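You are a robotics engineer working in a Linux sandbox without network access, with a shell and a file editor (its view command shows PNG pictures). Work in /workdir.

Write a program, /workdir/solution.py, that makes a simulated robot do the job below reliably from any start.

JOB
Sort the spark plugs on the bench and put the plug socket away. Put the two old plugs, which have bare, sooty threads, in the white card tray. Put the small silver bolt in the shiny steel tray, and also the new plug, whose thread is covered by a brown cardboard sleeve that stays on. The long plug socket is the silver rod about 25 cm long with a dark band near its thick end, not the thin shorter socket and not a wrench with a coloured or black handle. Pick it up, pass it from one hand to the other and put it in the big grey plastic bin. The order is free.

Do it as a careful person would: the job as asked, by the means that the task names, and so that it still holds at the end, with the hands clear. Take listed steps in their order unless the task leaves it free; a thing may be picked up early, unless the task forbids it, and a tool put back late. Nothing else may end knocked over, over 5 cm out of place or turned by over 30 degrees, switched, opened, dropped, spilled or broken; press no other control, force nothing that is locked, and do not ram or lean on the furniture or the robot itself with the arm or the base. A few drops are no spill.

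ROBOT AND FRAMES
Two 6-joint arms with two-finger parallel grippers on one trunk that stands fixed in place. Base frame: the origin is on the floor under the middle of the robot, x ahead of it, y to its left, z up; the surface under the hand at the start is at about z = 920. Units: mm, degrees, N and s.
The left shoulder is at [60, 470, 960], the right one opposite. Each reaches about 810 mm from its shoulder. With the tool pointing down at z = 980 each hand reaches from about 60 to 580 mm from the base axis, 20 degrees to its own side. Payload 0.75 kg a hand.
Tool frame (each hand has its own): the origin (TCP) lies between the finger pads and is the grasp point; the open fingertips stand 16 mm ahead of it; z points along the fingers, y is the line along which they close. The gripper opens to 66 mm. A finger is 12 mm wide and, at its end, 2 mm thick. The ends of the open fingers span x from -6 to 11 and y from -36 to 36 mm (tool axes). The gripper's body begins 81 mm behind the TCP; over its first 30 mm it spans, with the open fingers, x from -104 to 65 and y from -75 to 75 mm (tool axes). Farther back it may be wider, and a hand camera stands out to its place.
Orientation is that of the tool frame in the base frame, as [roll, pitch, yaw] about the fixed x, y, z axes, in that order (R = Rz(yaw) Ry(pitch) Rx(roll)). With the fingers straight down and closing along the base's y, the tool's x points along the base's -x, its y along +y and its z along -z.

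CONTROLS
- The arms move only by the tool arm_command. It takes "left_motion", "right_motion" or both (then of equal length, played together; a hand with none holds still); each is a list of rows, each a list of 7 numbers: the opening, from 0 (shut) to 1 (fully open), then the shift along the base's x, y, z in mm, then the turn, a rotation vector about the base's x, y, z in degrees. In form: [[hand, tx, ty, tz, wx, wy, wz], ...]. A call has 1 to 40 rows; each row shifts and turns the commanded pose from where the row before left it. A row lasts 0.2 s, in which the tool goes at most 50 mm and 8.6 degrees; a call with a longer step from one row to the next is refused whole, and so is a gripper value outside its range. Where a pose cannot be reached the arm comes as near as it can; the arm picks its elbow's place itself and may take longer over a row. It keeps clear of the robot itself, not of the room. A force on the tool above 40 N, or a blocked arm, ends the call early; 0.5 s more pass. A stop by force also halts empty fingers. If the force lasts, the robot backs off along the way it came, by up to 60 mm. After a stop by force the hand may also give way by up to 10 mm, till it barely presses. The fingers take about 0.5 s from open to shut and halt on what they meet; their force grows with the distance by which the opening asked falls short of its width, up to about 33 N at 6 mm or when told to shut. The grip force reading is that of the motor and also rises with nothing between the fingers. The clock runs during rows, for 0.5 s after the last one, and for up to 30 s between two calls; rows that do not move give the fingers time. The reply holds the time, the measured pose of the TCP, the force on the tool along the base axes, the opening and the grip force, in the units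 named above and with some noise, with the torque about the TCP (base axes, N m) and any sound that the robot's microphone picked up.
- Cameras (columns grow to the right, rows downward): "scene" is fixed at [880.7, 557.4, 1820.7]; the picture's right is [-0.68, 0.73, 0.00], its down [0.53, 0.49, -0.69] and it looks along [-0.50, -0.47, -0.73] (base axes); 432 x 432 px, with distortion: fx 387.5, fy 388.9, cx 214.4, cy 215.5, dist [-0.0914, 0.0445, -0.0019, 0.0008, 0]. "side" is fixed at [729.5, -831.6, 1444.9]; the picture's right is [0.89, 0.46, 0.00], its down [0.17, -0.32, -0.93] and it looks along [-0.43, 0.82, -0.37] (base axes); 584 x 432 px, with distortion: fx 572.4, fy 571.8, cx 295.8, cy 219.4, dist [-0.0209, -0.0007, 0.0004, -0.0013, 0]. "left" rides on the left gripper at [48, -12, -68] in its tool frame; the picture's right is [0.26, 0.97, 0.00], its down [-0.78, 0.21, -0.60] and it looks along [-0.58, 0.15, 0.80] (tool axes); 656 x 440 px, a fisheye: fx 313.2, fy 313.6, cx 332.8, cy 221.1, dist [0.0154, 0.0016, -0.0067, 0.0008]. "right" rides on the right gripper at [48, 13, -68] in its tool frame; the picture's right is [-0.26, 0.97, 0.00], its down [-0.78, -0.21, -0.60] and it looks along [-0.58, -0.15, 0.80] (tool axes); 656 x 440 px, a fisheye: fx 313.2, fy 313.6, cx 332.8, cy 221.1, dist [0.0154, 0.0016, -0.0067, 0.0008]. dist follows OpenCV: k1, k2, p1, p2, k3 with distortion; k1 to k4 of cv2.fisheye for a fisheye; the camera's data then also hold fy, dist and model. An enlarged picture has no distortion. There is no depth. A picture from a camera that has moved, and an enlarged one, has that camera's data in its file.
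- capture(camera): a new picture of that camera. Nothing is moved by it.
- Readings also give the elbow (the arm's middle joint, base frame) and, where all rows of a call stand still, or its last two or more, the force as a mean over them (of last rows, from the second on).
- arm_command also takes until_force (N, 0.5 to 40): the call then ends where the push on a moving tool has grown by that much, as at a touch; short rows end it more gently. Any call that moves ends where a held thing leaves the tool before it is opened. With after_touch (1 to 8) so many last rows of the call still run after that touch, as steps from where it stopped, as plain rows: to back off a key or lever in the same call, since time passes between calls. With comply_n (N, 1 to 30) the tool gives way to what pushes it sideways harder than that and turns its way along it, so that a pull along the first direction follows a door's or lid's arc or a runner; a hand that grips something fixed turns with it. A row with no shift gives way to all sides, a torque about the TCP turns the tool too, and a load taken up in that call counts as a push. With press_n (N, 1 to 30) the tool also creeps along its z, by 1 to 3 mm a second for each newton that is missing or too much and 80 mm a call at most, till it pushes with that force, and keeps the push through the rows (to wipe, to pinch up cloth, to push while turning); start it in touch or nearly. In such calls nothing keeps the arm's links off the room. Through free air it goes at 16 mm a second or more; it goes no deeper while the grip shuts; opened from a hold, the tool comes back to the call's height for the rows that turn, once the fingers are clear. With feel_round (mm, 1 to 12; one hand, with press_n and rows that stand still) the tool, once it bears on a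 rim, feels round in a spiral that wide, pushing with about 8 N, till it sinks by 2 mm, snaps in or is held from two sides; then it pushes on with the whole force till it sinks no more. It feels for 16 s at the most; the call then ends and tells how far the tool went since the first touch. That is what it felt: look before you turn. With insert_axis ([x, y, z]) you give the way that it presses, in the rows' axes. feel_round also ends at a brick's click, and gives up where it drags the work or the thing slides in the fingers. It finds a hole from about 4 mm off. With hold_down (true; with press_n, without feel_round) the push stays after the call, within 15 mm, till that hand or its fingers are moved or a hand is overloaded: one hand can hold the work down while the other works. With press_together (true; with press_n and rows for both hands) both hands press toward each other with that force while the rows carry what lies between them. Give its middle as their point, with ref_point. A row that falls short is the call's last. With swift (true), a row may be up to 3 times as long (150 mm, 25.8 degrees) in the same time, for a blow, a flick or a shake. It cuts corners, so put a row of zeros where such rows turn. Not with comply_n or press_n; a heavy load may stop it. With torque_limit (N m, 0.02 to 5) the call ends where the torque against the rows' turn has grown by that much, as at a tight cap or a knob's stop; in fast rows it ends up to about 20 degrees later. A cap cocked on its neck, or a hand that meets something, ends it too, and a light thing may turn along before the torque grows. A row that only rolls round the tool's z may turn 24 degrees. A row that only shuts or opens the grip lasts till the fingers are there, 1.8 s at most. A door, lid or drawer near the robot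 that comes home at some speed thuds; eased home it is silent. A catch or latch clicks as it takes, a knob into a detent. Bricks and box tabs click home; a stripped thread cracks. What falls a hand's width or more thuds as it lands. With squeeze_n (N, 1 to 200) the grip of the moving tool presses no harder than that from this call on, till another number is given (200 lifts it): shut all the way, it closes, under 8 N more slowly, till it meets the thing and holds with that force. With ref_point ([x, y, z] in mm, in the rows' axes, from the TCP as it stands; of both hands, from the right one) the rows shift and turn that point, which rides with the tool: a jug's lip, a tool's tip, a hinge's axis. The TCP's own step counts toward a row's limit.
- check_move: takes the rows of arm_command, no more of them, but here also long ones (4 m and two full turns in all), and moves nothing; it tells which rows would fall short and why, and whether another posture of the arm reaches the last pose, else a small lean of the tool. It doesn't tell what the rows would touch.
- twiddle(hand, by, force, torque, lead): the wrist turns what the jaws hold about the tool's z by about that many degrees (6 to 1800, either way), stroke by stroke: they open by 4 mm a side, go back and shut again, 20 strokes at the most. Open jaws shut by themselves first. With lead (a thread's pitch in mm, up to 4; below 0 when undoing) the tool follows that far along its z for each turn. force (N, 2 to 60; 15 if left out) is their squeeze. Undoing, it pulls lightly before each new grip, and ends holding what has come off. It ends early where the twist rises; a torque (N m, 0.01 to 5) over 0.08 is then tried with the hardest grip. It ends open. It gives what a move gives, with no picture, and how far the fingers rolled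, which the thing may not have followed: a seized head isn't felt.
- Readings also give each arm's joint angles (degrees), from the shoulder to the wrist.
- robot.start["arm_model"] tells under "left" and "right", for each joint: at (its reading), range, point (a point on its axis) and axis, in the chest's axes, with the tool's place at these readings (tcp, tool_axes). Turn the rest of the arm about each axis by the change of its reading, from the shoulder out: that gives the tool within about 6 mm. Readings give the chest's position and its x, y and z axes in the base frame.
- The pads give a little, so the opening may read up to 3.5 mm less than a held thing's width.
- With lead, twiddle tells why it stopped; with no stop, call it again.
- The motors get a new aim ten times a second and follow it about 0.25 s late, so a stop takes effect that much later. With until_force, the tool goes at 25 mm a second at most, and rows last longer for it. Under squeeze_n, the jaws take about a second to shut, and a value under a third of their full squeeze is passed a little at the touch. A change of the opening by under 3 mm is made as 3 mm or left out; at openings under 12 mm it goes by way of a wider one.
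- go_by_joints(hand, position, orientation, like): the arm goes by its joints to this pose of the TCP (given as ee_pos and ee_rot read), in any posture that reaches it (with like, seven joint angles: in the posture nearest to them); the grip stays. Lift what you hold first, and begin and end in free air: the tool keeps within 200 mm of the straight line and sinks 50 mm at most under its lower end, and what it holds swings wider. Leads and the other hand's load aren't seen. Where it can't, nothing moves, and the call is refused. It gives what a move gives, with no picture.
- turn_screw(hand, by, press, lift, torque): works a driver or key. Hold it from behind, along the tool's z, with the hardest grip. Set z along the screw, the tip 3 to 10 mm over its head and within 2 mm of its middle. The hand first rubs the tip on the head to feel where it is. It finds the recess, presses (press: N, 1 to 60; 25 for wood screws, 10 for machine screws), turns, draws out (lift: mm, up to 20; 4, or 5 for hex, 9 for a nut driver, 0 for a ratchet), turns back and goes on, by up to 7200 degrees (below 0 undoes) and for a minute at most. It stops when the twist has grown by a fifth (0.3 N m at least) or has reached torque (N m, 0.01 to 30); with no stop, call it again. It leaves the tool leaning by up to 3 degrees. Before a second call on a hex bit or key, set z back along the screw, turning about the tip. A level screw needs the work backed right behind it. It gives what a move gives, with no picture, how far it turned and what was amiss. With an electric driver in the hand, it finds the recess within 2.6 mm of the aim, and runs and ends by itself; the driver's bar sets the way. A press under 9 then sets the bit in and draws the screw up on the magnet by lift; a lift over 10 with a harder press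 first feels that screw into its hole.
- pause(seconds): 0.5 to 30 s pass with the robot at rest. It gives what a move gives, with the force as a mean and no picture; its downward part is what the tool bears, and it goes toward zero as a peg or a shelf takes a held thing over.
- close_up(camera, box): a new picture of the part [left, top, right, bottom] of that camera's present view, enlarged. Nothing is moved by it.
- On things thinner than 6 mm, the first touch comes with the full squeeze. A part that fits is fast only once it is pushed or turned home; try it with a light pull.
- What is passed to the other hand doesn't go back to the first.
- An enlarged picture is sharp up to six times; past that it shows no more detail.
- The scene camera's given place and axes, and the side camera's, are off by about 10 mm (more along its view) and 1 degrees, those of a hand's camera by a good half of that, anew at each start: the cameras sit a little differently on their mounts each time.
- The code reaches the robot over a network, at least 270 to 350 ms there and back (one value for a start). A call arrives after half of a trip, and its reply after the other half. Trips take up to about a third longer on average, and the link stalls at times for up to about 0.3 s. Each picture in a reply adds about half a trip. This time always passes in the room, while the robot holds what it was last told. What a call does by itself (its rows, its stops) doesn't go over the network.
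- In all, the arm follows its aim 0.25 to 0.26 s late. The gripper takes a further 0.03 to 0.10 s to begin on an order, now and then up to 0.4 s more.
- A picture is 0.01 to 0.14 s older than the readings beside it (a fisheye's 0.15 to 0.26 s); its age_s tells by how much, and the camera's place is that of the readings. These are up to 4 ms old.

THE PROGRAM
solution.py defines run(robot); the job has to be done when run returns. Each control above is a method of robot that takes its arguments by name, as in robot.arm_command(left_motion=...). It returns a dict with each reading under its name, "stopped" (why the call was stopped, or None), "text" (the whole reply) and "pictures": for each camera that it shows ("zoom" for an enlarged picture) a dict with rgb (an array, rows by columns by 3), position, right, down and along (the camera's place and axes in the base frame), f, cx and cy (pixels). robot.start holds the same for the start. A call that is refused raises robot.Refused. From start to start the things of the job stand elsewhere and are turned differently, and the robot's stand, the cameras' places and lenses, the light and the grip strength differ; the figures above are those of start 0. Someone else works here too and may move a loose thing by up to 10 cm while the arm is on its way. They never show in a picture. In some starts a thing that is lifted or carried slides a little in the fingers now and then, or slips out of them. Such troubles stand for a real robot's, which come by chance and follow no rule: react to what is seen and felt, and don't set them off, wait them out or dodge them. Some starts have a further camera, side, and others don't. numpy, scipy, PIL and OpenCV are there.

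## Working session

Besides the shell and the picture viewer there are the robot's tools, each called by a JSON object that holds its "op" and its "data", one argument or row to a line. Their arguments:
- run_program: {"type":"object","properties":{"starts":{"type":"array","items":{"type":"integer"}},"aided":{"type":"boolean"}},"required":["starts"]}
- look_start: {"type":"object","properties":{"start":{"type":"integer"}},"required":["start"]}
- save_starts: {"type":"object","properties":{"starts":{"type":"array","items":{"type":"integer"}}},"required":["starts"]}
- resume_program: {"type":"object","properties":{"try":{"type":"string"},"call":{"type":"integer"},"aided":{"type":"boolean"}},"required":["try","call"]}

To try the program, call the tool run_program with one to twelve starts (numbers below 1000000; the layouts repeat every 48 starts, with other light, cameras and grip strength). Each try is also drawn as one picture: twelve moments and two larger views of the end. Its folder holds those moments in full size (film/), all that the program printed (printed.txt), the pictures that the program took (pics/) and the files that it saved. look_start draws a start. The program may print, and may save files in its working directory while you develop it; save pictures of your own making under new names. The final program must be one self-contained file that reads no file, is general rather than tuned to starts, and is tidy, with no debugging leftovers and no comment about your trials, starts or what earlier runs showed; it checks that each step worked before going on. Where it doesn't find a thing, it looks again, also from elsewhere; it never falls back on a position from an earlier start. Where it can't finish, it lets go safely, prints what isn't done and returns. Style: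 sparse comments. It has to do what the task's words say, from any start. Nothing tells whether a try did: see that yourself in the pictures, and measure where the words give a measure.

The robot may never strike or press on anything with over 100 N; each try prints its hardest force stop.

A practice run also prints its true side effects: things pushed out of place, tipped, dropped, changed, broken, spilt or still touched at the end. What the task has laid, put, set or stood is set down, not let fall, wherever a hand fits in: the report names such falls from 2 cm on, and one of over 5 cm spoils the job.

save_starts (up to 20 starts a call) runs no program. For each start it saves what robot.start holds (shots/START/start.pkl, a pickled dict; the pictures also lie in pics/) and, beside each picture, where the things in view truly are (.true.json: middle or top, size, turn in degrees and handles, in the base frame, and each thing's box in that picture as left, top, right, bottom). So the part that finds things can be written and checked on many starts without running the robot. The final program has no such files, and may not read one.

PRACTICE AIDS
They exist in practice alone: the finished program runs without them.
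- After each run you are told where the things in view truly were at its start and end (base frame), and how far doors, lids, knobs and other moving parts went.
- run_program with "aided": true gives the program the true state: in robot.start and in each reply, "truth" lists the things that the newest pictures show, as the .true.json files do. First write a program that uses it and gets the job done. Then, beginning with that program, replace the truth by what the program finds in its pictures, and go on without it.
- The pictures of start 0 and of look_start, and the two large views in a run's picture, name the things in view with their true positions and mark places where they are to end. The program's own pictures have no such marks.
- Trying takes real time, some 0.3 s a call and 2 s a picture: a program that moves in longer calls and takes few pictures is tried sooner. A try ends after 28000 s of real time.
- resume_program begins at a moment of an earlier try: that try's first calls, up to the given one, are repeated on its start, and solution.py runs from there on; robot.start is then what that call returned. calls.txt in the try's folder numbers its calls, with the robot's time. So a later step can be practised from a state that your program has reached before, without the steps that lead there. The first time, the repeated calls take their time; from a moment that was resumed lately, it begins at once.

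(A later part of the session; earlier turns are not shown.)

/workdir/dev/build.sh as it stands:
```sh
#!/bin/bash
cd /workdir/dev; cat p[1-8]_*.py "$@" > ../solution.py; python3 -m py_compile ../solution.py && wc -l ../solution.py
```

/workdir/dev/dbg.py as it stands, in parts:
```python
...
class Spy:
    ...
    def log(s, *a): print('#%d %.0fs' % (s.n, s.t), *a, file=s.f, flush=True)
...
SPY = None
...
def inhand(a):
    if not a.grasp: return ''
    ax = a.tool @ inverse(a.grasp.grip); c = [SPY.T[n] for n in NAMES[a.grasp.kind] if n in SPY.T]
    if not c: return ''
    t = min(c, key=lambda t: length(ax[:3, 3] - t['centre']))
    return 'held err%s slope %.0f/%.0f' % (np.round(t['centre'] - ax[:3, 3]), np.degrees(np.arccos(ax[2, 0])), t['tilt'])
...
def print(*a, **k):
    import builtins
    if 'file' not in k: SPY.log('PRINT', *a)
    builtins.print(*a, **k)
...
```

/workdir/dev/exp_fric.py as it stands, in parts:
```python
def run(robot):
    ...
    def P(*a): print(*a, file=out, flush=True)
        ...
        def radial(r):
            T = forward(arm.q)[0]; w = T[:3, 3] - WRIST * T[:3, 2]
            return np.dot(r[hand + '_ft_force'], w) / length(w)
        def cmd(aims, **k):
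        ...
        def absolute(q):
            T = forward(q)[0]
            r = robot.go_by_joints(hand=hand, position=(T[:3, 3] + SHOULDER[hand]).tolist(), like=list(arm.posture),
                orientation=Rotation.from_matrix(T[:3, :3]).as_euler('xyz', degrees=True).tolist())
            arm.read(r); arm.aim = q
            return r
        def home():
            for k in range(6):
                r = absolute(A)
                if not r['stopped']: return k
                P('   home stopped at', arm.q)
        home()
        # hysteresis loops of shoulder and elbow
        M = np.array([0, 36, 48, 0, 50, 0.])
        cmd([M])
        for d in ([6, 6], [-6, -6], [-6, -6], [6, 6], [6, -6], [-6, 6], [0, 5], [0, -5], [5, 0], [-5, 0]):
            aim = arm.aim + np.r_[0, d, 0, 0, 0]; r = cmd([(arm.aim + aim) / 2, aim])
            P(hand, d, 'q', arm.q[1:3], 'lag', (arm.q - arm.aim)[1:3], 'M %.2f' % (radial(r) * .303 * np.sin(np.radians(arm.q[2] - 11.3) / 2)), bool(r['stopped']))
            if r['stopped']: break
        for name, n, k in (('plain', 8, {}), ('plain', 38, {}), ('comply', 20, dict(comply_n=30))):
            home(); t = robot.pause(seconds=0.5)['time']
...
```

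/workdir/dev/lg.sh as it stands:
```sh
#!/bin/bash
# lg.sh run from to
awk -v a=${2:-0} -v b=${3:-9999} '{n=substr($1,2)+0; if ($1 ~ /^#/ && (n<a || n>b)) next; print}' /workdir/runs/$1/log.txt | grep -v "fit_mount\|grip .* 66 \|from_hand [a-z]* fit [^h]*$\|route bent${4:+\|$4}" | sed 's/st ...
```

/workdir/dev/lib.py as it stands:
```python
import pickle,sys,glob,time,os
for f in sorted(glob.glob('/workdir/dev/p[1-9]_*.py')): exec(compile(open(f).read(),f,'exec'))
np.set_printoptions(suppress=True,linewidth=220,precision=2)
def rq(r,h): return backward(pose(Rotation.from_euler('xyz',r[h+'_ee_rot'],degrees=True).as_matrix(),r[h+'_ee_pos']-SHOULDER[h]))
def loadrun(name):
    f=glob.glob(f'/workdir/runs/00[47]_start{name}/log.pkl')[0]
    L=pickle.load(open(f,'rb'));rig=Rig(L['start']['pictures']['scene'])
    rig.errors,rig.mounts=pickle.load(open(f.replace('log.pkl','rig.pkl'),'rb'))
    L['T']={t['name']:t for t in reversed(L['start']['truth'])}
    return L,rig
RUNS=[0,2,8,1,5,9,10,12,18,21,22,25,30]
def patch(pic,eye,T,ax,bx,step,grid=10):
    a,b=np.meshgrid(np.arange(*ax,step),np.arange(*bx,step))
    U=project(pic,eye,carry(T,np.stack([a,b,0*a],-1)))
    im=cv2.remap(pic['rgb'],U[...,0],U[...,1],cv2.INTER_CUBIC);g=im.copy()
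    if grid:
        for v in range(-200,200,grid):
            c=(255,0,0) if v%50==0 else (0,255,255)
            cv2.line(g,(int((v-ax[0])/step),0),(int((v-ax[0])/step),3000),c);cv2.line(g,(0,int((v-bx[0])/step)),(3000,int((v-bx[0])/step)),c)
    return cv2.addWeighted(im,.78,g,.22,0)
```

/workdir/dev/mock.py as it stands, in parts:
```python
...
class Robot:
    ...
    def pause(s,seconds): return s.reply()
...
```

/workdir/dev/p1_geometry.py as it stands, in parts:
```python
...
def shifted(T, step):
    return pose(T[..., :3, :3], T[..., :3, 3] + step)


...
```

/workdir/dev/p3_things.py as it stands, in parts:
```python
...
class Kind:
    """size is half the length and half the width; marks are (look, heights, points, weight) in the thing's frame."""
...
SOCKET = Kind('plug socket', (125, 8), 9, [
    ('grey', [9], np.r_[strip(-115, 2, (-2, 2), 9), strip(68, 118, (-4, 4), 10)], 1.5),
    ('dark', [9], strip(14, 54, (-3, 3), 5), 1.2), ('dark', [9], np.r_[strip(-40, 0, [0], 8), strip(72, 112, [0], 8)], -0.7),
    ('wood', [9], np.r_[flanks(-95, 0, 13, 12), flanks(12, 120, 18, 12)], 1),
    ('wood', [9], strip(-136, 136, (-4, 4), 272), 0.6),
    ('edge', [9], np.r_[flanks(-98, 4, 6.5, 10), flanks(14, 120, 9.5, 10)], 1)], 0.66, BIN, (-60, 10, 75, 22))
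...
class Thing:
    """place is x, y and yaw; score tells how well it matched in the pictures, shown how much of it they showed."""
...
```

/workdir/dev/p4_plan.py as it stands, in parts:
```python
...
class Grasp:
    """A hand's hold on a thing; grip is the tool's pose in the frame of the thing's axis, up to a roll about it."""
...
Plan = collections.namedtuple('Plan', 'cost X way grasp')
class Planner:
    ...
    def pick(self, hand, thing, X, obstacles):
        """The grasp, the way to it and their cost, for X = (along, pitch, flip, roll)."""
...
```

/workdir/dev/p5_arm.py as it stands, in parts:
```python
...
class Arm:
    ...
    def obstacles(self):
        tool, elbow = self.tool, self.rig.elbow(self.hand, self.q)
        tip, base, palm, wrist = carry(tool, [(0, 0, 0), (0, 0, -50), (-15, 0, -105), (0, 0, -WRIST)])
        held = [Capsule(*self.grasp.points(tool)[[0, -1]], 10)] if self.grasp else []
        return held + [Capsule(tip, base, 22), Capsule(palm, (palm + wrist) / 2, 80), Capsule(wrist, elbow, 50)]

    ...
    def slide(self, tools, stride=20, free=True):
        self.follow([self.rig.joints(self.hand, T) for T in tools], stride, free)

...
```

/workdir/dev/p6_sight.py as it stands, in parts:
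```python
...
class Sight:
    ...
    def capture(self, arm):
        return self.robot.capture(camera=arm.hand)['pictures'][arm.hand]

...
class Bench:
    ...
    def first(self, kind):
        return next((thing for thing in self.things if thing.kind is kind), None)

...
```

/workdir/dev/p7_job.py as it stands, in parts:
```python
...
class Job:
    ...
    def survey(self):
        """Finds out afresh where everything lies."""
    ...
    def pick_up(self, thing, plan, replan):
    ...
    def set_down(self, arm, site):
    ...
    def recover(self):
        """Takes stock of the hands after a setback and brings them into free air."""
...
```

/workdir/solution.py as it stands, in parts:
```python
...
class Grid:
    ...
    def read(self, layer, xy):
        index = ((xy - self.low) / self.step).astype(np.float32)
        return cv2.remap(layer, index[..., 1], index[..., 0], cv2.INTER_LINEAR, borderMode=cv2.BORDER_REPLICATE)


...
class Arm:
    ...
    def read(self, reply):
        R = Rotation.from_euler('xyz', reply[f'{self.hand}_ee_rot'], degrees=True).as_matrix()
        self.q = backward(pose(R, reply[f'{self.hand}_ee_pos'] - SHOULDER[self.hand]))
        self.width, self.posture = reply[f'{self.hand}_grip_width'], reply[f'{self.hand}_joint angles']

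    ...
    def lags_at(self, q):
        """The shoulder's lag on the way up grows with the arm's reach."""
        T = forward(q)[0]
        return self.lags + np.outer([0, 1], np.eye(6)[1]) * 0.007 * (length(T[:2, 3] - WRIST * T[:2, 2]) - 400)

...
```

View /workdir/runs/016_start12/film.png

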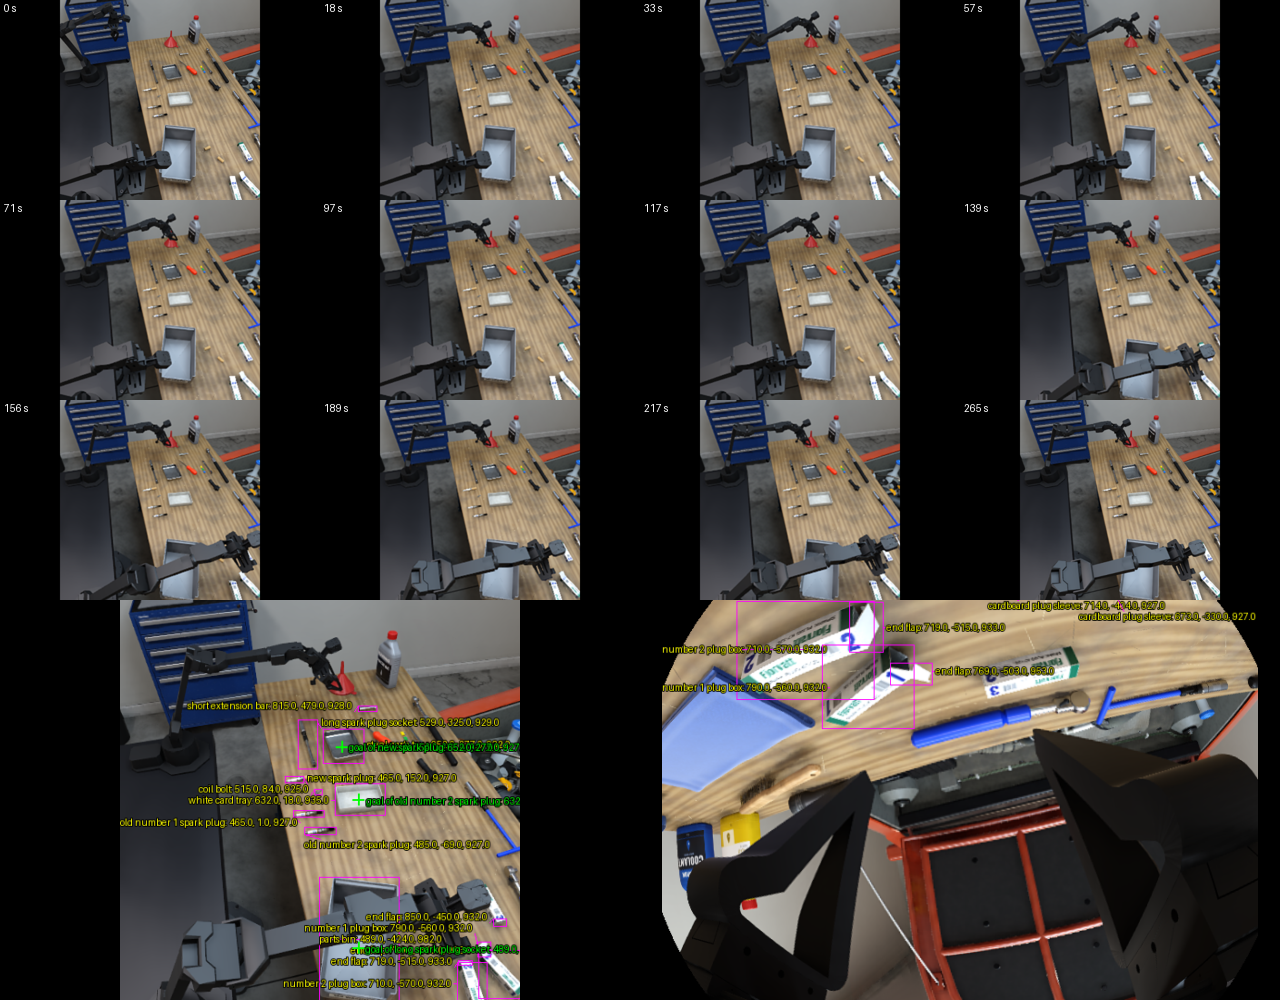

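```bash
cd /workdir/runs; ls 016_start12 016_start12/film; sed -n 38,80p 016_start12/calls.txt | cut -c1-170; grep -h "plug box\|end flap" -o 015_start12/*.txt | sort | uniq -c
```

```text
016_start12:
calls.txt
exp.txt
film
film.png
pics
printed.txt
solution.py

016_start12/film:
00_0s.png
01_18s.png
02_33s.png
03_57s.png
04_71s.png
05_97s.png
06_117s.png
07_139s.png
08_156s.png
09_189s.png
10_217s.png
11_265s.png
38 120.6 s arm_command
39 122.3 s go_by_joints
40 124.5 s go_by_joints
41 125.7 s arm_command
42 127.2 s arm_command
43 128.8 s arm_command
44 130.4 s arm_command
45 132.0 s arm_command
46 133.2 s arm_command
47 134.4 s arm_command
48 135.6 s arm_command
49 136.8 s arm_command
50 138.2 s arm_command
51 139.3 s arm_command
52 140.7 s go_by_joints
53 142.0 s pause
54 144.5 s arm_command
55 146.3 s go_by_joints
56 147.6 s pause
57 156.0 s arm_command
58 157.8 s go_by_joints
59 159.1 s pause
60 163.9 s arm_command
61 165.7 s go_by_joints
62 167.5 s go_by_joints
63 169.2 s go_by_joints
64 170.5 s pause
65 179.3 s arm_command
66 188.2 s arm_command
67 189.2 s go_by_joints
68 190.5 s pause
69 199.3 s arm_command
70 208.1 s arm_command
71 217.1 s arm_command
72 226.0 s arm_command
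73 227.0 s go_by_joints
74 228.3 s pause
75 237.1 s arm_command
76 245.9 s arm_command
77 254.8 s arm_command
78 263.6 s arm_command
79 264.6 s go_by_joints
```

```bash
cd /workdir/dev; python3 - <<'E'
s=open('exp_fric.py').read()
i=s.index("        # hysteresis loops")
s=s[:i]+'''        def rep(name, r, t): P(hand, name, 'ended', arm.q[1:3], 'F %.0f' % radial(r), (r['stopped'] or '')[:90], '%.0fs' % (r['time'] - t))
        def out_():
            home(); return cmd(list(np.linspace(A, B, 9)[1:]))['time']
        for n in (8, 30):
            t = out_(); rep('plain in %d' % n, cmd(list(np.linspace(B, A, n + 1)[1:])), t)
        t = out_(); F = []
        for q in np.linspace(B, A, 11)[1:7]:
            r = absolute(q); F.append('%.0f:%.0f%s' % (arm.q[2], radial(r), '!' if r['stopped'] else ''))
        P(hand, 'joint steps', *F, '%.0fs' % (r['time'] - t))
        for n, hold, back in ((10, 2, 0.8), (10, 1, 0.8), (6, 2, 0.8), (16, 2, 0.8), (10, 2, 0.3), (10, 2, 1.5)):
            t = out_(); aims = []
            steps = np.linspace(B, A, n + 1)
            for low, high in zip(steps, steps[1:]):
                if low[2] > 48: break
                up, down = arm.lags_at(low)
                for s_, e_ in ((low[1] - (up[1] + down[1]) / 2, low[2] - down[2] - back), (high[1] - down[1], low[2] - down[2] - back),
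                               (high[1] - (up[1] + down[1]) / 2, low[2] - down[2] - back), (high[1] - (up[1] + down[1]) / 2, high[2] - up[2])):
                    a = (low + high) / 2; a[1:3] = s_, e_; aims += [a] * hold
            rep('zigzag %d %d %.1f' % (n, hold, back), cmd(aims), t)
        home()
'''
open('exp_fric2.py','w').write(s)
E
cat p[1-7]_*.py exp_fric2.py > ../solution.py
```

```text
(no output)
```

{"op": "run_program", "data": {
  "starts": [1,10,22],
  "aided": true
}}

```text
start 1: the program ran to its end; ended at 236 s after 76 calls; force stops 1, the hardest at 40 N; side effects: none; picture: runs/017_start1/film.png
truly, at the start (base frame, mm): old number 1 spark plug middle [365.0, 101.0, 927.0], turned -90.0 degrees; white card tray middle [504.0, 68.0, 935.0], turned 92.0 degrees; old number 2 spark plug middle [385.0, 31.0, 927.0], turned -90.0 degrees; coil bolt middle [415.0, 184.0, 925.0], turned -90.0 degrees; steel parts tray middle [545.0, 344.0, 932.0], turned 71.0 degrees; new spark plug middle [365.0, 252.0, 927.0], turned -87.0 degrees; long spark plug socket middle [429.0, 425.0, 929.0], turned 0.0 degrees; parts bin middle [389.0, -165.0, 982.0], turned -157.0 degrees; cardboard plug sleeve middle [397.0, 251.0, 929.0], turned -87.0 degrees; number 2 plug box middle [610.0, -470.0, 932.0], turned 80.0 degrees; end flap middle [621.0, -408.0, 947.0], turned to 100.0 degrees (shut 0.0, open 170.0); cardboard plug sleeve middle [614.0, -304.0, 927.0], turned -150.0 degrees; end flap middle [669.0, -403.0, 953.0], turned to 130.0 degrees (shut 0.0, open 170.0); cardboard plug sleeve middle [573.0, -230.0, 927.0], turned -80.0 degrees
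truly, at the end (base frame, mm): old number 1 spark plug middle [365.0, 101.0, 927.0], turned -90.0 degrees; white card tray middle [504.0, 68.0, 935.0], turned 92.0 degrees; old number 2 spark plug middle [385.0, 31.0, 927.0], turned -90.0 degrees; coil bolt middle [415.0, 184.0, 925.0], turned -90.0 degrees; steel parts tray middle [545.0, 344.0, 932.0], turned 71.0 degrees; new spark plug middle [365.0, 252.0, 927.0], turned -87.0 degrees; long spark plug socket middle [429.0, 425.0, 929.0], turned 0.0 degrees; parts bin middle [389.0, -165.0, 982.0], turned -157.0 degrees; end flap middle [669.0, -403.0, 953.0], turned to 130.0 degrees (shut 0.0, open 170.0); number 1 plug box middle [690.0, -460.0, 932.0], turned 110.0 degrees; end flap middle [621.0, -408.0, 947.0], turned to 100.0 degrees (shut 0.0, open 170.0); number 2 plug box middle [610.0, -470.0, 932.0], turned 80.0 degrees; red screwdriver middle [685.0, 415.0, 933.0], turned -31.0 degrees; short extension bar middle [715.0, 579.0, 928.0], turned -90.0 degrees; end flap middle [750.0, -350.0, 932.0], turned to 0.0 degrees (shut 0.0, open 170.0); spare yellow fuse middle [797.0, 400.0, 922.0], turned -90.0 degrees
truly, parts that move: end flap turns from 0 (shut) to 170 (open) degrees: 100 at the start, 100 to 100 on the way, 100 at the end; end flap turns from 0 (shut) to 170 (open) degrees: 130 at the start, 130 to 130 on the way, 130 at the end; end flap turns from 0 (shut) to 170 (open) degrees: 130 at the start, 130 to 130 on the way, 130 at the end; end flap turns from 0 (shut) to 170 (open) degrees: 0 at the start, 0 to 0 on the way, 0 at the end

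start 10: the program ran to its end; ended at 205 s after 74 calls; force stops 6, the hardest at 40 N; side effects: none; picture: runs/017_start10/film.png
truly, at the start (base frame, mm): old number 1 spark plug middle [365.0, 101.0, 927.0], turned -90.0 degrees; white card tray middle [524.0, 141.0, 935.0], turned 70.0 degrees; old number 2 spark plug middle [385.0, 31.0, 927.0], turned -90.0 degrees; coil bolt middle [415.0, 184.0, 925.0], turned -90.0 degrees; steel parts tray middle [541.0, 349.0, 932.0], turned -5.0 degrees; new spark plug middle [365.0, 252.0, 927.0], turned -87.0 degrees; long spark plug socket middle [429.0, 425.0, 929.0], turned 0.0 degrees; parts bin middle [400.0, -82.0, 982.0], turned 84.0 degrees; cardboard plug sleeve middle [397.0, 251.0, 929.0], turned -87.0 degrees; number 2 plug box middle [610.0, -470.0, 932.0], turned 80.0 degrees; end flap middle [621.0, -408.0, 947.0], turned to 100.0 degrees (shut 0.0, open 170.0); cardboard plug sleeve middle [614.0, -304.0, 927.0], turned -150.0 degrees; end flap middle [669.0, -403.0, 953.0], turned to 130.0 degrees (shut 0.0, open 170.0); cardboard plug sleeve middle [573.0, -230.0, 927.0], turned -80.0 degrees
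truly, at the end (base frame, mm): old number 1 spark plug middle [365.0, 101.0, 927.0], turned -90.0 degrees; white card tray middle [524.0, 141.0, 935.0], turned 70.0 degrees; old number 2 spark plug middle [385.0, 31.0, 927.0], turned -90.0 degrees; coil bolt middle [415.0, 184.0, 925.0], turned -90.0 degrees; steel parts tray middle [541.0, 349.0, 932.0], turned -5.0 degrees; new spark plug middle [365.0, 252.0, 927.0], turned -87.0 degrees; long spark plug socket middle [429.0, 425.0, 929.0], turned 0.0 degrees; parts bin middle [400.0, -82.0, 982.0], turned 84.0 degrees; end flap middle [669.0, -403.0, 953.0], turned to 130.0 degrees (shut 0.0, open 170.0); number 1 plug box middle [690.0, -460.0, 932.0], turned 110.0 degrees; end flap middle [621.0, -408.0, 947.0], turned to 100.0 degrees (shut 0.0, open 170.0); number 2 plug box middle [610.0, -470.0, 932.0], turned 80.0 degrees; red screwdriver middle [685.0, 415.0, 933.0], turned -31.0 degrees; short extension bar middle [715.0, 579.0, 928.0], turned -90.0 degrees; end flap middle [750.0, -350.0, 932.0], turned to 0.0 degrees (shut 0.0, open 170.0); spare yellow fuse middle [797.0, 400.0, 922.0], turned -90.0 degrees
truly, parts that move: end flap turns from 0 (shut) to 170 (open) degrees: 100 at the start, 100 to 100 on the way, 100 at the end; end flap turns from 0 (shut) to 170 (open) degrees: 130 at the start, 130 to 130 on the way, 130 at the end; end flap turns from 0 (shut) to 170 (open) degrees: 130 at the start, 130 to 130 on the way, 130 at the end; end flap turns from 0 (shut) to 170 (open) degrees: 0 at the start, 0 to 0 on the way, 0 at the end

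start 22: the program ran to its end; ended at 240 s after 76 calls; force stops 0; side effects: none; picture: runs/017_start22/film.png
truly, at the start (base frame, mm): old number 1 spark plug middle [465.0, 1.0, 927.0], turned -90.0 degrees; white card tray middle [650.0, -21.0, 935.0], turned 175.0 degrees; old number 2 spark plug middle [485.0, -69.0, 927.0], turned -90.0 degrees; coil bolt middle [515.0, 84.0, 925.0], turned -90.0 degrees; steel parts tray middle [635.0, 254.0, 932.0], turned -175.0 degrees; new spark plug middle [465.0, 152.0, 927.0], turned -87.0 degrees; long spark plug socket middle [529.0, 325.0, 929.0], turned 0.0 degrees; parts bin middle [506.0, -258.0, 982.0], turned 175.0 degrees; cardboard plug sleeve middle [497.0, 151.0, 929.0], turned -87.0 degrees
truly, at the end (base frame, mm): old number 1 spark plug middle [465.0, 1.0, 927.0], turned -90.0 degrees; white card tray middle [650.0, -21.0, 935.0], turned 175.0 degrees; old number 2 spark plug middle [485.0, -69.0, 927.0], turned -90.0 degrees; coil bolt middle [515.0, 84.0, 925.0], turned -90.0 degrees; steel parts tray middle [635.0, 254.0, 932.0], turned -175.0 degrees; new spark plug middle [465.0, 152.0, 927.0], turned -87.0 degrees; long spark plug socket middle [529.0, 325.0, 929.0], turned 0.0 degrees; parts bin middle [506.0, -258.0, 982.0], turned 175.0 degrees; end flap middle [721.0, -508.0, 947.0], turned to 100.0 degrees (shut 0.0, open 170.0); end flap middle [769.0, -503.0, 953.0], turned to 130.0 degrees (shut 0.0, open 170.0); cardboard plug sleeve middle [714.0, -404.0, 927.0], turned -150.0 degrees; number 2 plug box middle [710.0, -570.0, 932.0], turned 80.0 degrees; short extension bar middle [815.0, 479.0, 928.0], turned -90.0 degrees; number 1 plug box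 middle [790.0, -560.0, 932.0], turned 110.0 degrees; cardboard plug sleeve middle [673.0, -330.0, 927.0], turned -80.0 degrees; end flap middle [850.0, -450.0, 932.0], turned to 0.0 degrees (shut 0.0, open 170.0)
truly, parts that move: end flap turns from 0 (shut) to 170 (open) degrees: 100 at the start, 100 to 100 on the way, 100 at the end; end flap turns from 0 (shut) to 170 (open) degrees: 130 at the start, 130 to 130 on the way, 130 at the end; end flap turns from 0 (shut) to 170 (open) degrees: 0 at the start, 0 to 0 on the way, 0 at the end
```

```bash
cd /workdir/runs; for d in 017_*; do echo $d; sed 's/stopped in //; s/the force on the tool passed its limit at/F/; s/(the readin.* / /' $d/exp.txt; done
```

```text
017_start1
left plain in 8 ended [25.  65.5] F 26  2s
left plain in 30 ended [24.7 66.2] F 25  7s
left joint steps 31:15 33:37 39:37 41:35 46:34 50:32 7s
left zigzag 10 2 0.8 ended [30.6 48.8] F 8  11s
left zigzag 10 1 0.8 ended [31.7 48.3] F 16  6s
left zigzag 6 2 0.8 ended [29.5 52.1] F 13  9s
left zigzag 16 2 0.8 ended [31.  49.1] F 13  16s
left zigzag 10 2 0.3 ended [31.2 49.6] F 21  11s
left zigzag 10 2 1.5 ended [31. 49.] F 15  13s
right plain in 8 ended [24.9 65.6] F 26  2s
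right plain in 30 ended [24.8 65.7] F 26  7s
right joint steps 30:36 34:40 38:37 42:35 46:33 50:32 7s
right zigzag 10 2 0.8 ended [31.3 48.6] F 18  12s
right zigzag 10 1 0.8 ended [31.4 50.2] F 23  6s
right zigzag 6 2 0.8 ended [37.4 32.4] F -11 row 15 (right hand): F 40 N  4s
right zigzag 16 2 0.8 ended [31.3 49.8] F 13  16s
right zigzag 10 2 0.3 ended [31.1 49.9] F 24  11s
right zigzag 10 2 1.5 ended [30.6 49.7] F 17  12s
017_start10
left plain in 8 ended [24.7 65.9] F 24  2s
left plain in 30 ended [24.4 66.5] F 25  7s
left joint steps 30:36 34:37 37:33 42:35 46:32 50:31 6s
left zigzag 10 2 0.8 ended [30.9 50.1] F 19  11s
left zigzag 10 1 0.8 ended [31.7 48.9] F 18  6s
left zigzag 6 2 0.8 ended [29.7 52.1] F 18  9s
left zigzag 16 2 0.8 ended [31.7 48.3] F 16  16s
left zigzag 10 2 0.3 ended [31.1 49.3] F 16  11s
left zigzag 10 2 1.5 ended [31.  50.5] F 23  12s
right plain in 8 ended [24.9 65.9] F 27  2s
right plain in 30 ended [43.4 30.9] F -8 row 5 (right hand): F 40 N  2s
right joint steps 30:38 33:-27! 38:38 42:39 46:36 50:34 7s
right zigzag 10 2 0.8 ended [39.  29.7] F -16 row 13 (right hand): F 40 N  3s
right zigzag 10 1 0.8 ended [41.7 29.2] F -1 row 7 (right hand): F 40 N  2s
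right zigzag 6 2 0.8 ended [37.9 32.1] F -7 row 15 (right hand): F 40 N  4s
right zigzag 16 2 0.8 ended [38.5 32.5] F 18 row 29 (right hand): F 40 N  6s
right zigzag 10 2 0.3 ended [31.3 49.3] F 20  11s
right zigzag 10 2 1.5 ended [31.1 49.5] F 15  12s
017_start22
left plain in 8 ended [25.  65.4] F 25  2s
left plain in 30 ended [24.4 66.5] F 25  7s
left joint steps 30:32 34:37 38:37 42:35 46:35 50:32 7s
left zigzag 10 2 0.8 ended [30.5 49.7] F 12  11s
left zigzag 10 1 0.8 ended [31.7 49.5] F 23  6s
left zigzag 6 2 0.8 ended [29.3 52.9] F 11  9s
left zigzag 16 2 0.8 ended [32.  47.7] F 9  16s
left zigzag 10 2 0.3 ended [31.1 48.5] F 12  11s
left zigzag 10 2 1.5 ended [30.8 49.7] F 17  12s
right plain in 8 ended [24.4 66.3] F 24  2s
right plain in 30 ended [24.5 66.1] F 23  7s
right joint steps 31:20 34:24 38:35 42:31 46:31 50:25 7s
right zigzag 10 2 0.8 ended [30.1 49.8] F 6  11s
right zigzag 10 1 0.8 ended [30.6 50.7] F 20  6s
right zigzag 6 2 0.8 ended [29.3 52.9] F 16  9s
right zigzag 16 2 0.8 ended [31.8 47.5] F 11  16s
right zigzag 10 2 0.3 ended [30.4 49.9] F 8  11s
right zigzag 10 2 1.5 ended [30.1 50.6] F 11  12s
```

```bash
cd /workdir/runs/015_start12; ls | head -100 | tr '\n' ' '; sed -n 160,172p calls.txt; awk '$1>=160 && $1<=180' force.txt; cd /workdir/dev; export OMP_NUM_THREADS=1; python3 vw.py 015_start12 160 170 171 173
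```

```text
calls.txt film film.png force.txt lag.txt log.txt pics printed.txt solution.py v012_over.pkl v015_left.pkl v017_left.pkl v021_right.pkl v023_right.pkl v026_right.pkl v029_left.pkl v030_scene.pkl v032_left.pkl v033_scene.pkl v044_left.pkl v045_scene.pkl v054_left.pkl v055_scene.pkl v059_left.pkl v060_scene.pkl v062_left.pkl v063_scene.pkl v073_left.pkl v074_scene.pkl v083_left.pkl v084_scene.pkl v088_left.pkl v089_scene.pkl v092_left.pkl v093_scene.pkl v116_over.pkl v129_over.pkl v131_left.pkl v132_scene.pkl v144_left.pkl v145_scene.pkl v147_left.pkl v148_scene.pkl v150_left.pkl v151_scene.pkl v161_right.pkl v170_right.pkl v171_scene.pkl v173_right.pkl v174_scene.pkl v184_right.pkl v185_scene.pkl v188_left.pkl v189_scene.pkl v191_left.pkl v192_scene.pkl v202_left.pkl v203_scene.pkl v232_over.pkl 160 351.8 s arm_command
161 352.1 s capture
162 354.5 s arm_command
163 356.2 s arm_command
164 357.7 s arm_command
165 359.5 s arm_command
166 360.7 s arm_command
167 364.9 s arm_command
168 374.1 s arm_command
169 379.9 s arm_command
170 380.2 s capture
171 381.0 s close_up
172 385.9 s arm_command
160 right 37.2 33.5 0.0 72.6 74.7 43.6 -5.0 -13.6 -8.5 -2.0
162 right 42.3 45.2 0.0 56.1 69.7 40.3 2.8 -17.3 -18.1 -1.0
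163 right 42.4 45.5 0.0 55.6 68.9 40.3 3.5 -8.5 -9.4 -0.1
164 left 20.8 34.1 0.0 77.7 80.9 57.9 -12.9 -12.6 4.7 -1.5
165 left 14.7 28.2 0.0 82.7 78.6 63.5 -15.2 21.5 -6.2 -2.7
166 left 13.6 27.2 0.0 83.9 78.9 64.2 -15.2 21.1 -6.8 -2.5
167 left 0.1 -29.5 0.0 91.7 0.3 112.4 0.2 10.3 -1.6 10.7
168 right 16.0 23.9 0.0 50.6 30.4 87.6 -35.0 6.7 1.8 5.9
169 right 0.7 7.9 0.0 72.1 10.6 95.0 -69.0 -17.9 0.3 -14.8
172 right 10.2 -2.5 0.0 76.7 1.8 92.3 -10.6 -14.6 -3.6 -16.2
175 right 1.0 7.4 0.0 72.9 10.9 94.4 -68.4 -17.4 0.8 -14.2
176 right 1.0 6.7 0.0 73.7 10.7 94.7 -67.9 19.9 -0.5 7.1
177 right 1.3 7.0 0.0 73.4 10.5 94.2 -67.8 -17.5 -1.5 -11.7
178 right 10.0 12.8 0.0 80.5 -4.7 88.7 -60.5 4.0 -1.0 6.3
179 right 12.6 16.1 0.0 82.5 -4.8 83.7 -57.3 4.0 -1.4 6.1
180 right 13.0 16.2 0.0 82.6 -4.9 83.6 -57.2 -2.5 -1.3 1.6Traceback (most recent call last):
  File "/workdir/dev/vw.py", line 24, in <module>
    save('/tmp/v.png',[marked(lv(f'/workdir/runs/{sys.argv[1]}/v{int(n):03d}_*.pkl')) for n in sys.argv[2:]])
                              ~~^^^^^^^^^^^^^^^^^^^^^^^^^^^^^^^^^^^^^^^^^^^^^^^^^^^^
  File "/workdir/dev/vw.py", line 6, in lv
    d=pickle.load(open(glob.glob(path)[0] if '*' in path else path,'rb'));p=d['pic'];p['rgb']=cv2.imdecode(p['rgb'],1)
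                       ~~~~~~~~~~~~~~~^^^
IndexError: list index out of range
```

View /tmp/v.png

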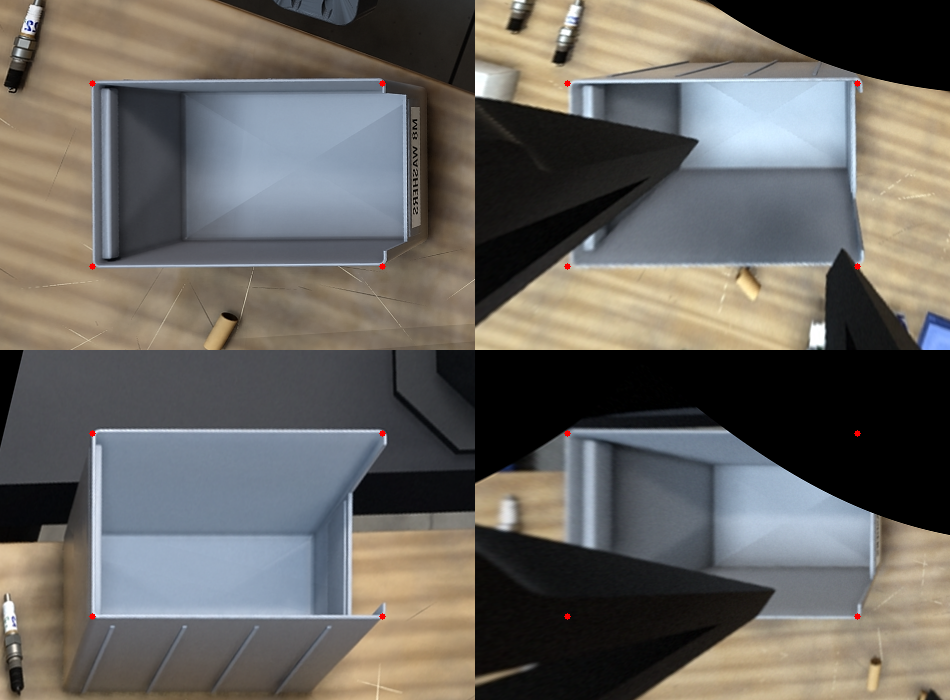

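```bash
cd /workdir/dev; export OMP_NUM_THREADS=1; python3 vw.py 015_start12 161 170 171 173
```

```text
(no output)
```

View /tmp/v.png

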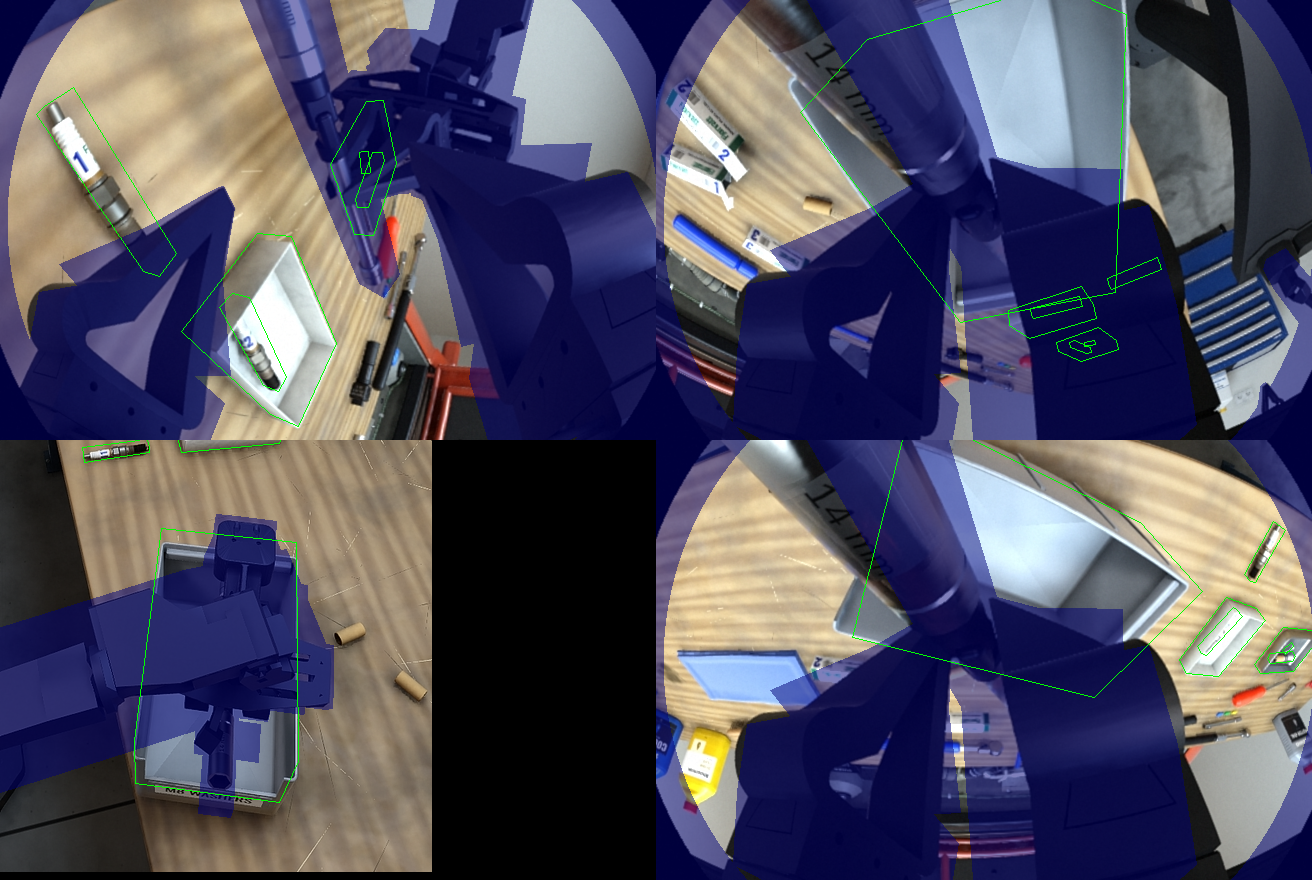

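```bash
cd /workdir/dev; cat > exp_droop.py <<'E'

def _run(robot):
    job = Job(robot); job.survey()
    arm = job.arms['left']
    for along, pitch in ((-40, 0), (-15, 0), (0, 0), (22, 0), (35, 0), (45, 0), (55, 0), (70, 0), (45, 25), (35, 25)):
        rod = job.bench.first(SOCKET)
        def plan_for(hand, seed=None):
            X = np.array([[along, pitch, 0, 0], [along, pitch, 180, 0.]])
            g, way, c = job.planner.pick(hand, rod, X, job.bench.obstacles(rod)); i = c.argmin()
            return Plan(min(c[i], 50), X[i], [t[i] for t in way], Grasp(hand, SOCKET, g.grip[i]))
        try:
            job.pick_up(rod, plan_for('left'), plan_for)
            T = arm.tool; msg = [inhand(arm)]
            for d in ([0, 0, 110], [-80, -150, 120], [0, 0, 110]):
                arm.slide([shifted(T, np.array(d, float))], 30)
                robot.capture(camera='left'); msg.append(inhand(arm)[4:])
            r = robot.pause(seconds=5); robot.capture(camera='left'); msg.append(inhand(arm)[4:])
            SPY.log('DROOP', along, pitch, 'w %.1f F %.0f' % (arm.width, r['left_grasp_force']), *msg)
            site = Thing(Kind('bench', SOCKET.size + [16, 24], 0, [], 0), job.origin)
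            job.set_down(arm, site)
        except Trouble as t:
            print(t); job.recover(); job.survey()
E
./build.sh dbg.py exp_droop.py
```

```text
1905 ../solution.py
```

{"op": "run_program", "data": {
  "starts": [12,10],
  "aided": true
}}

```text
start 12: the program crashed; ended at 84 s after 55 calls; force stops 1, the hardest at 40 N; side effects: plug socket is still touched; picture: runs/018_start12/film.png
truly, at the start (base frame, mm): old number 1 spark plug middle [465.0, 1.0, 927.0], turned -90.0 degrees; white card tray middle [632.0, 18.0, 935.0], turned -6.0 degrees; old number 2 spark plug middle [485.0, -69.0, 927.0], turned -90.0 degrees; coil bolt middle [515.0, 84.0, 925.0], turned -90.0 degrees; steel parts tray middle [652.0, 277.0, 932.0], turned -88.0 degrees; new spark plug middle [465.0, 152.0, 927.0], turned -87.0 degrees; long spark plug socket middle [529.0, 325.0, 929.0], turned 0.0 degrees; parts bin middle [503.0, -348.0, 982.0], turned -20.0 degrees; cardboard plug sleeve middle [497.0, 151.0, 929.0], turned -87.0 degrees
truly, at the end (base frame, mm): old number 1 spark plug middle [465.0, 1.0, 927.0], turned -90.0 degrees; white card tray middle [632.0, 18.0, 935.0], turned -6.0 degrees; old number 2 spark plug middle [485.0, -69.0, 927.0], turned -90.0 degrees; coil bolt middle [515.0, 84.0, 925.0], turned -90.0 degrees; steel parts tray middle [652.0, 277.0, 932.0], turned -88.0 degrees; new spark plug middle [465.0, 152.0, 927.0], turned -87.0 degrees; long spark plug socket middle [474.0, 200.0, 1059.0], turned 1.0 degrees; parts bin middle [503.0, -348.0, 982.0], turned -20.0 degrees; cardboard plug sleeve middle [497.0, 151.0, 929.0], turned -87.0 degrees; red screwdriver middle [785.0, 315.0,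 933.0], turned -31.0 degrees; spare blue fuse middle [897.0, 240.0, 922.0], turned -90.0 degrees
truly, parts that move: end flap turns from 0 (shut) to 170 (open) degrees: 100 at the start, 100 to 100 on the way, 100 at the end; end flap turns from 0 (shut) to 170 (open) degrees: 100 at the start, 100 to 100 on the way, 100 at the end; end flap turns from 0 (shut) to 170 (open) degrees: 130 at the start, 130 to 130 on the way, 130 at the end
the left arm was stopped (stopped in row 7 (left hand): the force on the tool passed its limit at 40 N (the readings are from after the stop); the commanded pose is now the measured one)
crash, see log

start 10: the program ran to its end; ended at 546 s after 325 calls; force stops 0; side effects: parts tray was pushed out of place; picture: runs/018_start10/film.png
truly, at the start (base frame, mm): old number 1 spark plug middle [365.0, 101.0, 927.0], turned -90.0 degrees; white card tray middle [524.0, 141.0, 935.0], turned 70.0 degrees; old number 2 spark plug middle [385.0, 31.0, 927.0], turned -90.0 degrees; coil bolt middle [415.0, 184.0, 925.0], turned -90.0 degrees; steel parts tray middle [541.0, 349.0, 932.0], turned -5.0 degrees; new spark plug middle [365.0, 252.0, 927.0], turned -87.0 degrees; long spark plug socket middle [429.0, 425.0, 929.0], turned 0.0 degrees; parts bin middle [400.0, -82.0, 982.0], turned 84.0 degrees; cardboard plug sleeve middle [397.0, 251.0, 929.0], turned -87.0 degrees; number 2 plug box middle [610.0, -470.0, 932.0], turned 80.0 degrees; end flap middle [621.0, -408.0, 947.0], turned to 100.0 degrees (shut 0.0, open 170.0); cardboard plug sleeve middle [614.0, -304.0, 927.0], turned -150.0 degrees; end flap middle [669.0, -403.0, 953.0], turned to 130.0 degrees (shut 0.0, open 170.0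); cardboard plug sleeve middle [573.0, -230.0, 927.0], turned -80.0 degrees
truly, at the end (base frame, mm): old number 1 spark plug middle [365.0, 101.0, 927.0], turned -90.0 degrees; white card tray middle [524.0, 141.0, 935.0], turned 70.0 degrees; old number 2 spark plug middle [385.0, 31.0, 927.0], turned -90.0 degrees; coil bolt middle [415.0, 184.0, 925.0], turned -90.0 degrees; steel parts tray middle [521.0, 286.0, 932.0], turned 1.0 degrees; new spark plug middle [363.0, 241.0, 927.0], turned -59.0 degrees; long spark plug socket middle [422.0, 463.0, 930.0], turned 148.0 degrees; parts bin middle [400.0, -82.0, 982.0], turned 84.0 degrees; cardboard plug sleeve middle [392.0, 255.0, 929.0], turned -59.0 degrees; red screwdriver middle [685.0, 415.0, 933.0], turned -31.0 degrees; funnel middle [660.0, 750.0, 982.0], turned -50.0 degrees; spare yellow fuse middle [797.0, 400.0, 922.0], turned -90.0 degrees; spare green fuse middle [797.0, 370.0, 922.0], turned -90.0 degrees; spare blue fuse middle [797.0, 340.0, 922.0], turned -90.0 degrees; thin bolt socket middle [833.0, 385.0, 928.0], turned 1.0 degrees; number 2 plug box middle [610.0, -470.0, 932.0], turned 80.0 degrees
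truly, parts that move: end flap turns from 0 (shut) to 170 (open) degrees: 100 at the start, 100 to 100 on the way, 100 at the end; end flap turns from 0 (shut) to 170 (open) degrees: 130 at the start, 130 to 130 on the way, 130 at the end; end flap turns from 0 (shut) to 170 (open) degrees: 100 at the start, 100 to 100 on the way, 100 at the end
the plug socket doesn't keep still
```

```bash
cd /workdir/runs; for d in 018_*; do echo $d; grep -h "DROOP\|PRINT\|Error" $d/log.txt | sed 's/\. / /g; s/\.\]/]/g; s/  */ /g; s/slope //g; s/err//g'; done
```

```text
018_start10
#47 75s DROOP -40 0 w 11.2 F 33 held [ 4 -7 -2] 89/89 [ 4 -8 -3] 90/89 [ 4 -9 -3] 89/89 [ 5 -8 -3] 89/89 [ 4 -7 -4] 89/89
#77 126s DROOP -15 0 w 11.2 F 33 held [ 3 9 -1] 90/90 [ 3 10 0] 90/90 [ 2 9 -1] 89/90 [ 3 10 -0] 90/90 [ 4 11 1] 90/90
#106 170s DROOP 0 0 w 15.2 F 33 held [ 3 10 -0] 90/90 [ 3 10 -0] 90/90 [ 3 10 -0] 90/91 [ 4 10 0] 90/90 [ 5 11 0] 90/90
#135 213s DROOP 22 0 w 17.6 F 33 held [4 3 0] 90/90 [ 3 3 -1] 90/90 [ 3 3 -0] 90/91 [4 3 0] 90/91 [5 3 1] 90/91
#164 261s DROOP 35 0 w 16.8 F 33 held [ 3 -0 -1] 90/91 [3 0 0] 90/91 [ 4 -1 -0] 90/92 [ 3 -0 -0] 90/91 [5 1 1] 90/91
#192 329s PRINT the plug socket doesn't keep still
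#224 373s DROOP 55 0 w 16.8 F 33 held [ 4 -2 -8] 90/98 [ 3 -22 -44] 90/138 [ 3 -27 -48] 91/144 [ 3 -22 -44] 90/138 [ 2 -21 -45] 90/138
#255 430s DROOP 70 0 w 19.2 F 33 held [ 3 1 -9] 90/97 [ 3 20 -51] 90/133 [ 4 25 -54] 90/139 [ 3 20 -50] 90/133 [ 4 21 -49] 90/133
#285 479s DROOP 45 25 w 16.0 F 33 held [ 4 1 -6] 89/98 [ 3 -16 -37] 89/141 [ 4 -20 -40] 88/145 [ 3 -17 -39] 89/143 [ 3 -16 -39] 89/143
#315 530s DROOP 35 25 w 15.6 F 33 held [ 3 3 -1] 89/93 [ 3 3 -0] 89/93 [ 3 3 -0] 89/94 [ 3 3 -0] 89/93 [4 4 1] 89/93
018_start12
#43 76s PRINT the left arm was stopped (stopped in row 7 (left hand): the force on the tool passed its limit at 40 N (the readings are from after the stop); the commanded pose is now the measured one)
AttributeError: 'NoneType' object has no attribute 'kind'
```

```bash
cd /workdir; dev/lg.sh 015_start10 76 106 'search\|face_bin' | cut -c1-170; echo; dev/lg.sh 015_start18 76 150 'search\|face_bin' | cut -c1-170; grep search_in runs/015_start1/log.txt
```

```text
#77 129s locate steel tray[541 348 -5] err[-0 -1] 0.93 shown 0.86 moved 1 
#77 129s locate bolt[540 333 47] err[-2 -1] 0.55 shown 0.93 in moved 2 
#80 137s locate old plug[385 30 -6] err[0 -1] 0.84 shown 1.00 moved 2 
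#83 142s locate old plug[386 29 -6] err[1 -2] 0.84 shown 0.98 moved 1 
#83 142s approach left old plug cost 6.2 [-2 -2 0 -28 -3 -15 -180 18 -1 -0] miss [1.1 0 0.3]
#86 147s grip left 22 pad [384.3 28 929.5]
#89 151s grip left 0 pad [384.6 27.8 926.4]
#91 154s check_hold left w 13.2 held err[-2 0 -2] slope 90/92 
#91 154s route heights [51 52 53 63 65 76 78 63 57 52 61] 
#93 160s from_hand left fit 0.73 1.1mm 0.4deg held err[3 5 -2] slope 89/93 
#94 160s locate white tray[527 150 71] err[3 9] 0.82 shown 0.62 moved 10 
#95 164s approach left white tray cost 0.6 [6 -15 -180 17 0 -8] miss [-0.2 0.8 -0.2]
#95 164s check_hold left w 13.2 held err[3 5 -3] slope 90/92 
#97 167s grip left 24 pad [549 156.2 937.6]
#103 174s locate white tray[523 140 71] err[-1 -1] 0.92 shown 0.82 moved 11 
#103 174s locate old plug[552 152 -111] err[1 -7] 0.60 shown 1.00 in moved 12 
#106 183s locate old plug[365 99 -4] err[-0 -2] 0.81 shown 0.99 moved 1 

#79 140s locate old plug[384 31 -5] err[-1 -0] 0.83 shown 1.00 moved 1 
#82 145s locate old plug[385 31 -5] err[-0 0] 0.79 shown 0.98 moved 1 
#82 145s approach left old plug cost 5.0 [-2 -14 0 -24 4 -14 -0 -11 1 -6] miss [1.8 -0.7 -1.8]
#85 150s grip left 22 pad [383.4 27.9 928.4]
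#88 154s grip left 0 pad [382.2 29.6 926 ]
#90 157s check_hold left w 13.5 held err[2 -1 -2] slope 89/92 
#90 157s route heights [52 46 51 65 62 62] 
#92 161s from_hand left fit 0.76 0.8mm 0.0deg held err[2 -1 -2] slope 91/91 
#93 161s locate white tray[525 152 8] err[-1 1] 0.88 shown 0.76 moved 1 
#94 165s approach left white tray cost 0.4 [-2 -13 -0 -10 1 -3] miss [0.1 1.3 -1 ]
#94 165s check_hold left w 13.5 held err[2 -2 -1] slope 91/91 
#96 167s grip left 24 pad [521.9 139.4 929.3]
#102 174s locate white tray[524 152 7] err[-3 2] 0.92 shown 0.87 moved 1 
#102 174s locate old plug[524 143 8] err[-1 2] 0.71 shown 1.00 in moved 3 
#106 188s locate old plug[363 101 -5] err[-2 -0] 0.85 shown 1.00 moved 1 
#109 191s locate old plug[363 101 -4] err[-2 -0] 0.86 shown 0.97 moved 1 
#113 198s approach left old plug cost 3.1 [-4 8 180 -6 -8 16 -1 -1 -4 3] miss [-2.5 1.9 -0.8]
#115 201s grip left 0 pad [356 104 926.2]
#116 202s PRINT Setback: the old plug isn't in the left hand.
#117 205s grip left 22 pad [357.5 103.2 933.9]
#132 219s locate old plug[365 103 -3] err[-1 0] 0.91 shown 1.00 moved 3 
#135 230s locate plug socket[424 431 90] err[-5 6] 0.84 shown 0.87 moved 6 
#138 234s locate plug socket[423 429 90] err[-6 4] 0.90 shown 1.00 moved 2 
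#138 234s approach left plug socket cost 1.3 [-15 0 0 -0] miss [-0.9 0.3 -0.7]
#140 238s grip left 0 pad [424.6 416.7 919.3]
#142 241s check_hold left w 11.2 held err[6 -7 1] slope 89/90 
#142 241s route heights [65 82 106 108 136 142 125 134 145 123 100 95 109 127] 
#146 257s check_hold left w 11.2 held err[-4 1 4] slope 82/99 
#137 270s search_in ['old plug[518.  63. -90.] err[-1. -0.] 1.00'] 
#140 282s search_in [] 
#142 286s search_in [] 
#152 314s search_in [] 
#159 330s search_in ['new plug[ 528.  351. -109.] err[-2.  3.] 1.00', 'bolt[ 559.  343. -160.] err[-1.  5.] 1.00'] 
#163 338s search_in ['new plug[ 528.  351. -109.] err[-2.  3.] 1.00', 'bolt[ 559.  343. -160.] err[-1.  5.] 1.00'] 
#165 348s search_in ['old plug[516.  61. -91.] err[-3. -2.] 1.00', 'old plug[490.  71. -71.] err[-0. -3.] 0.74'] 
```

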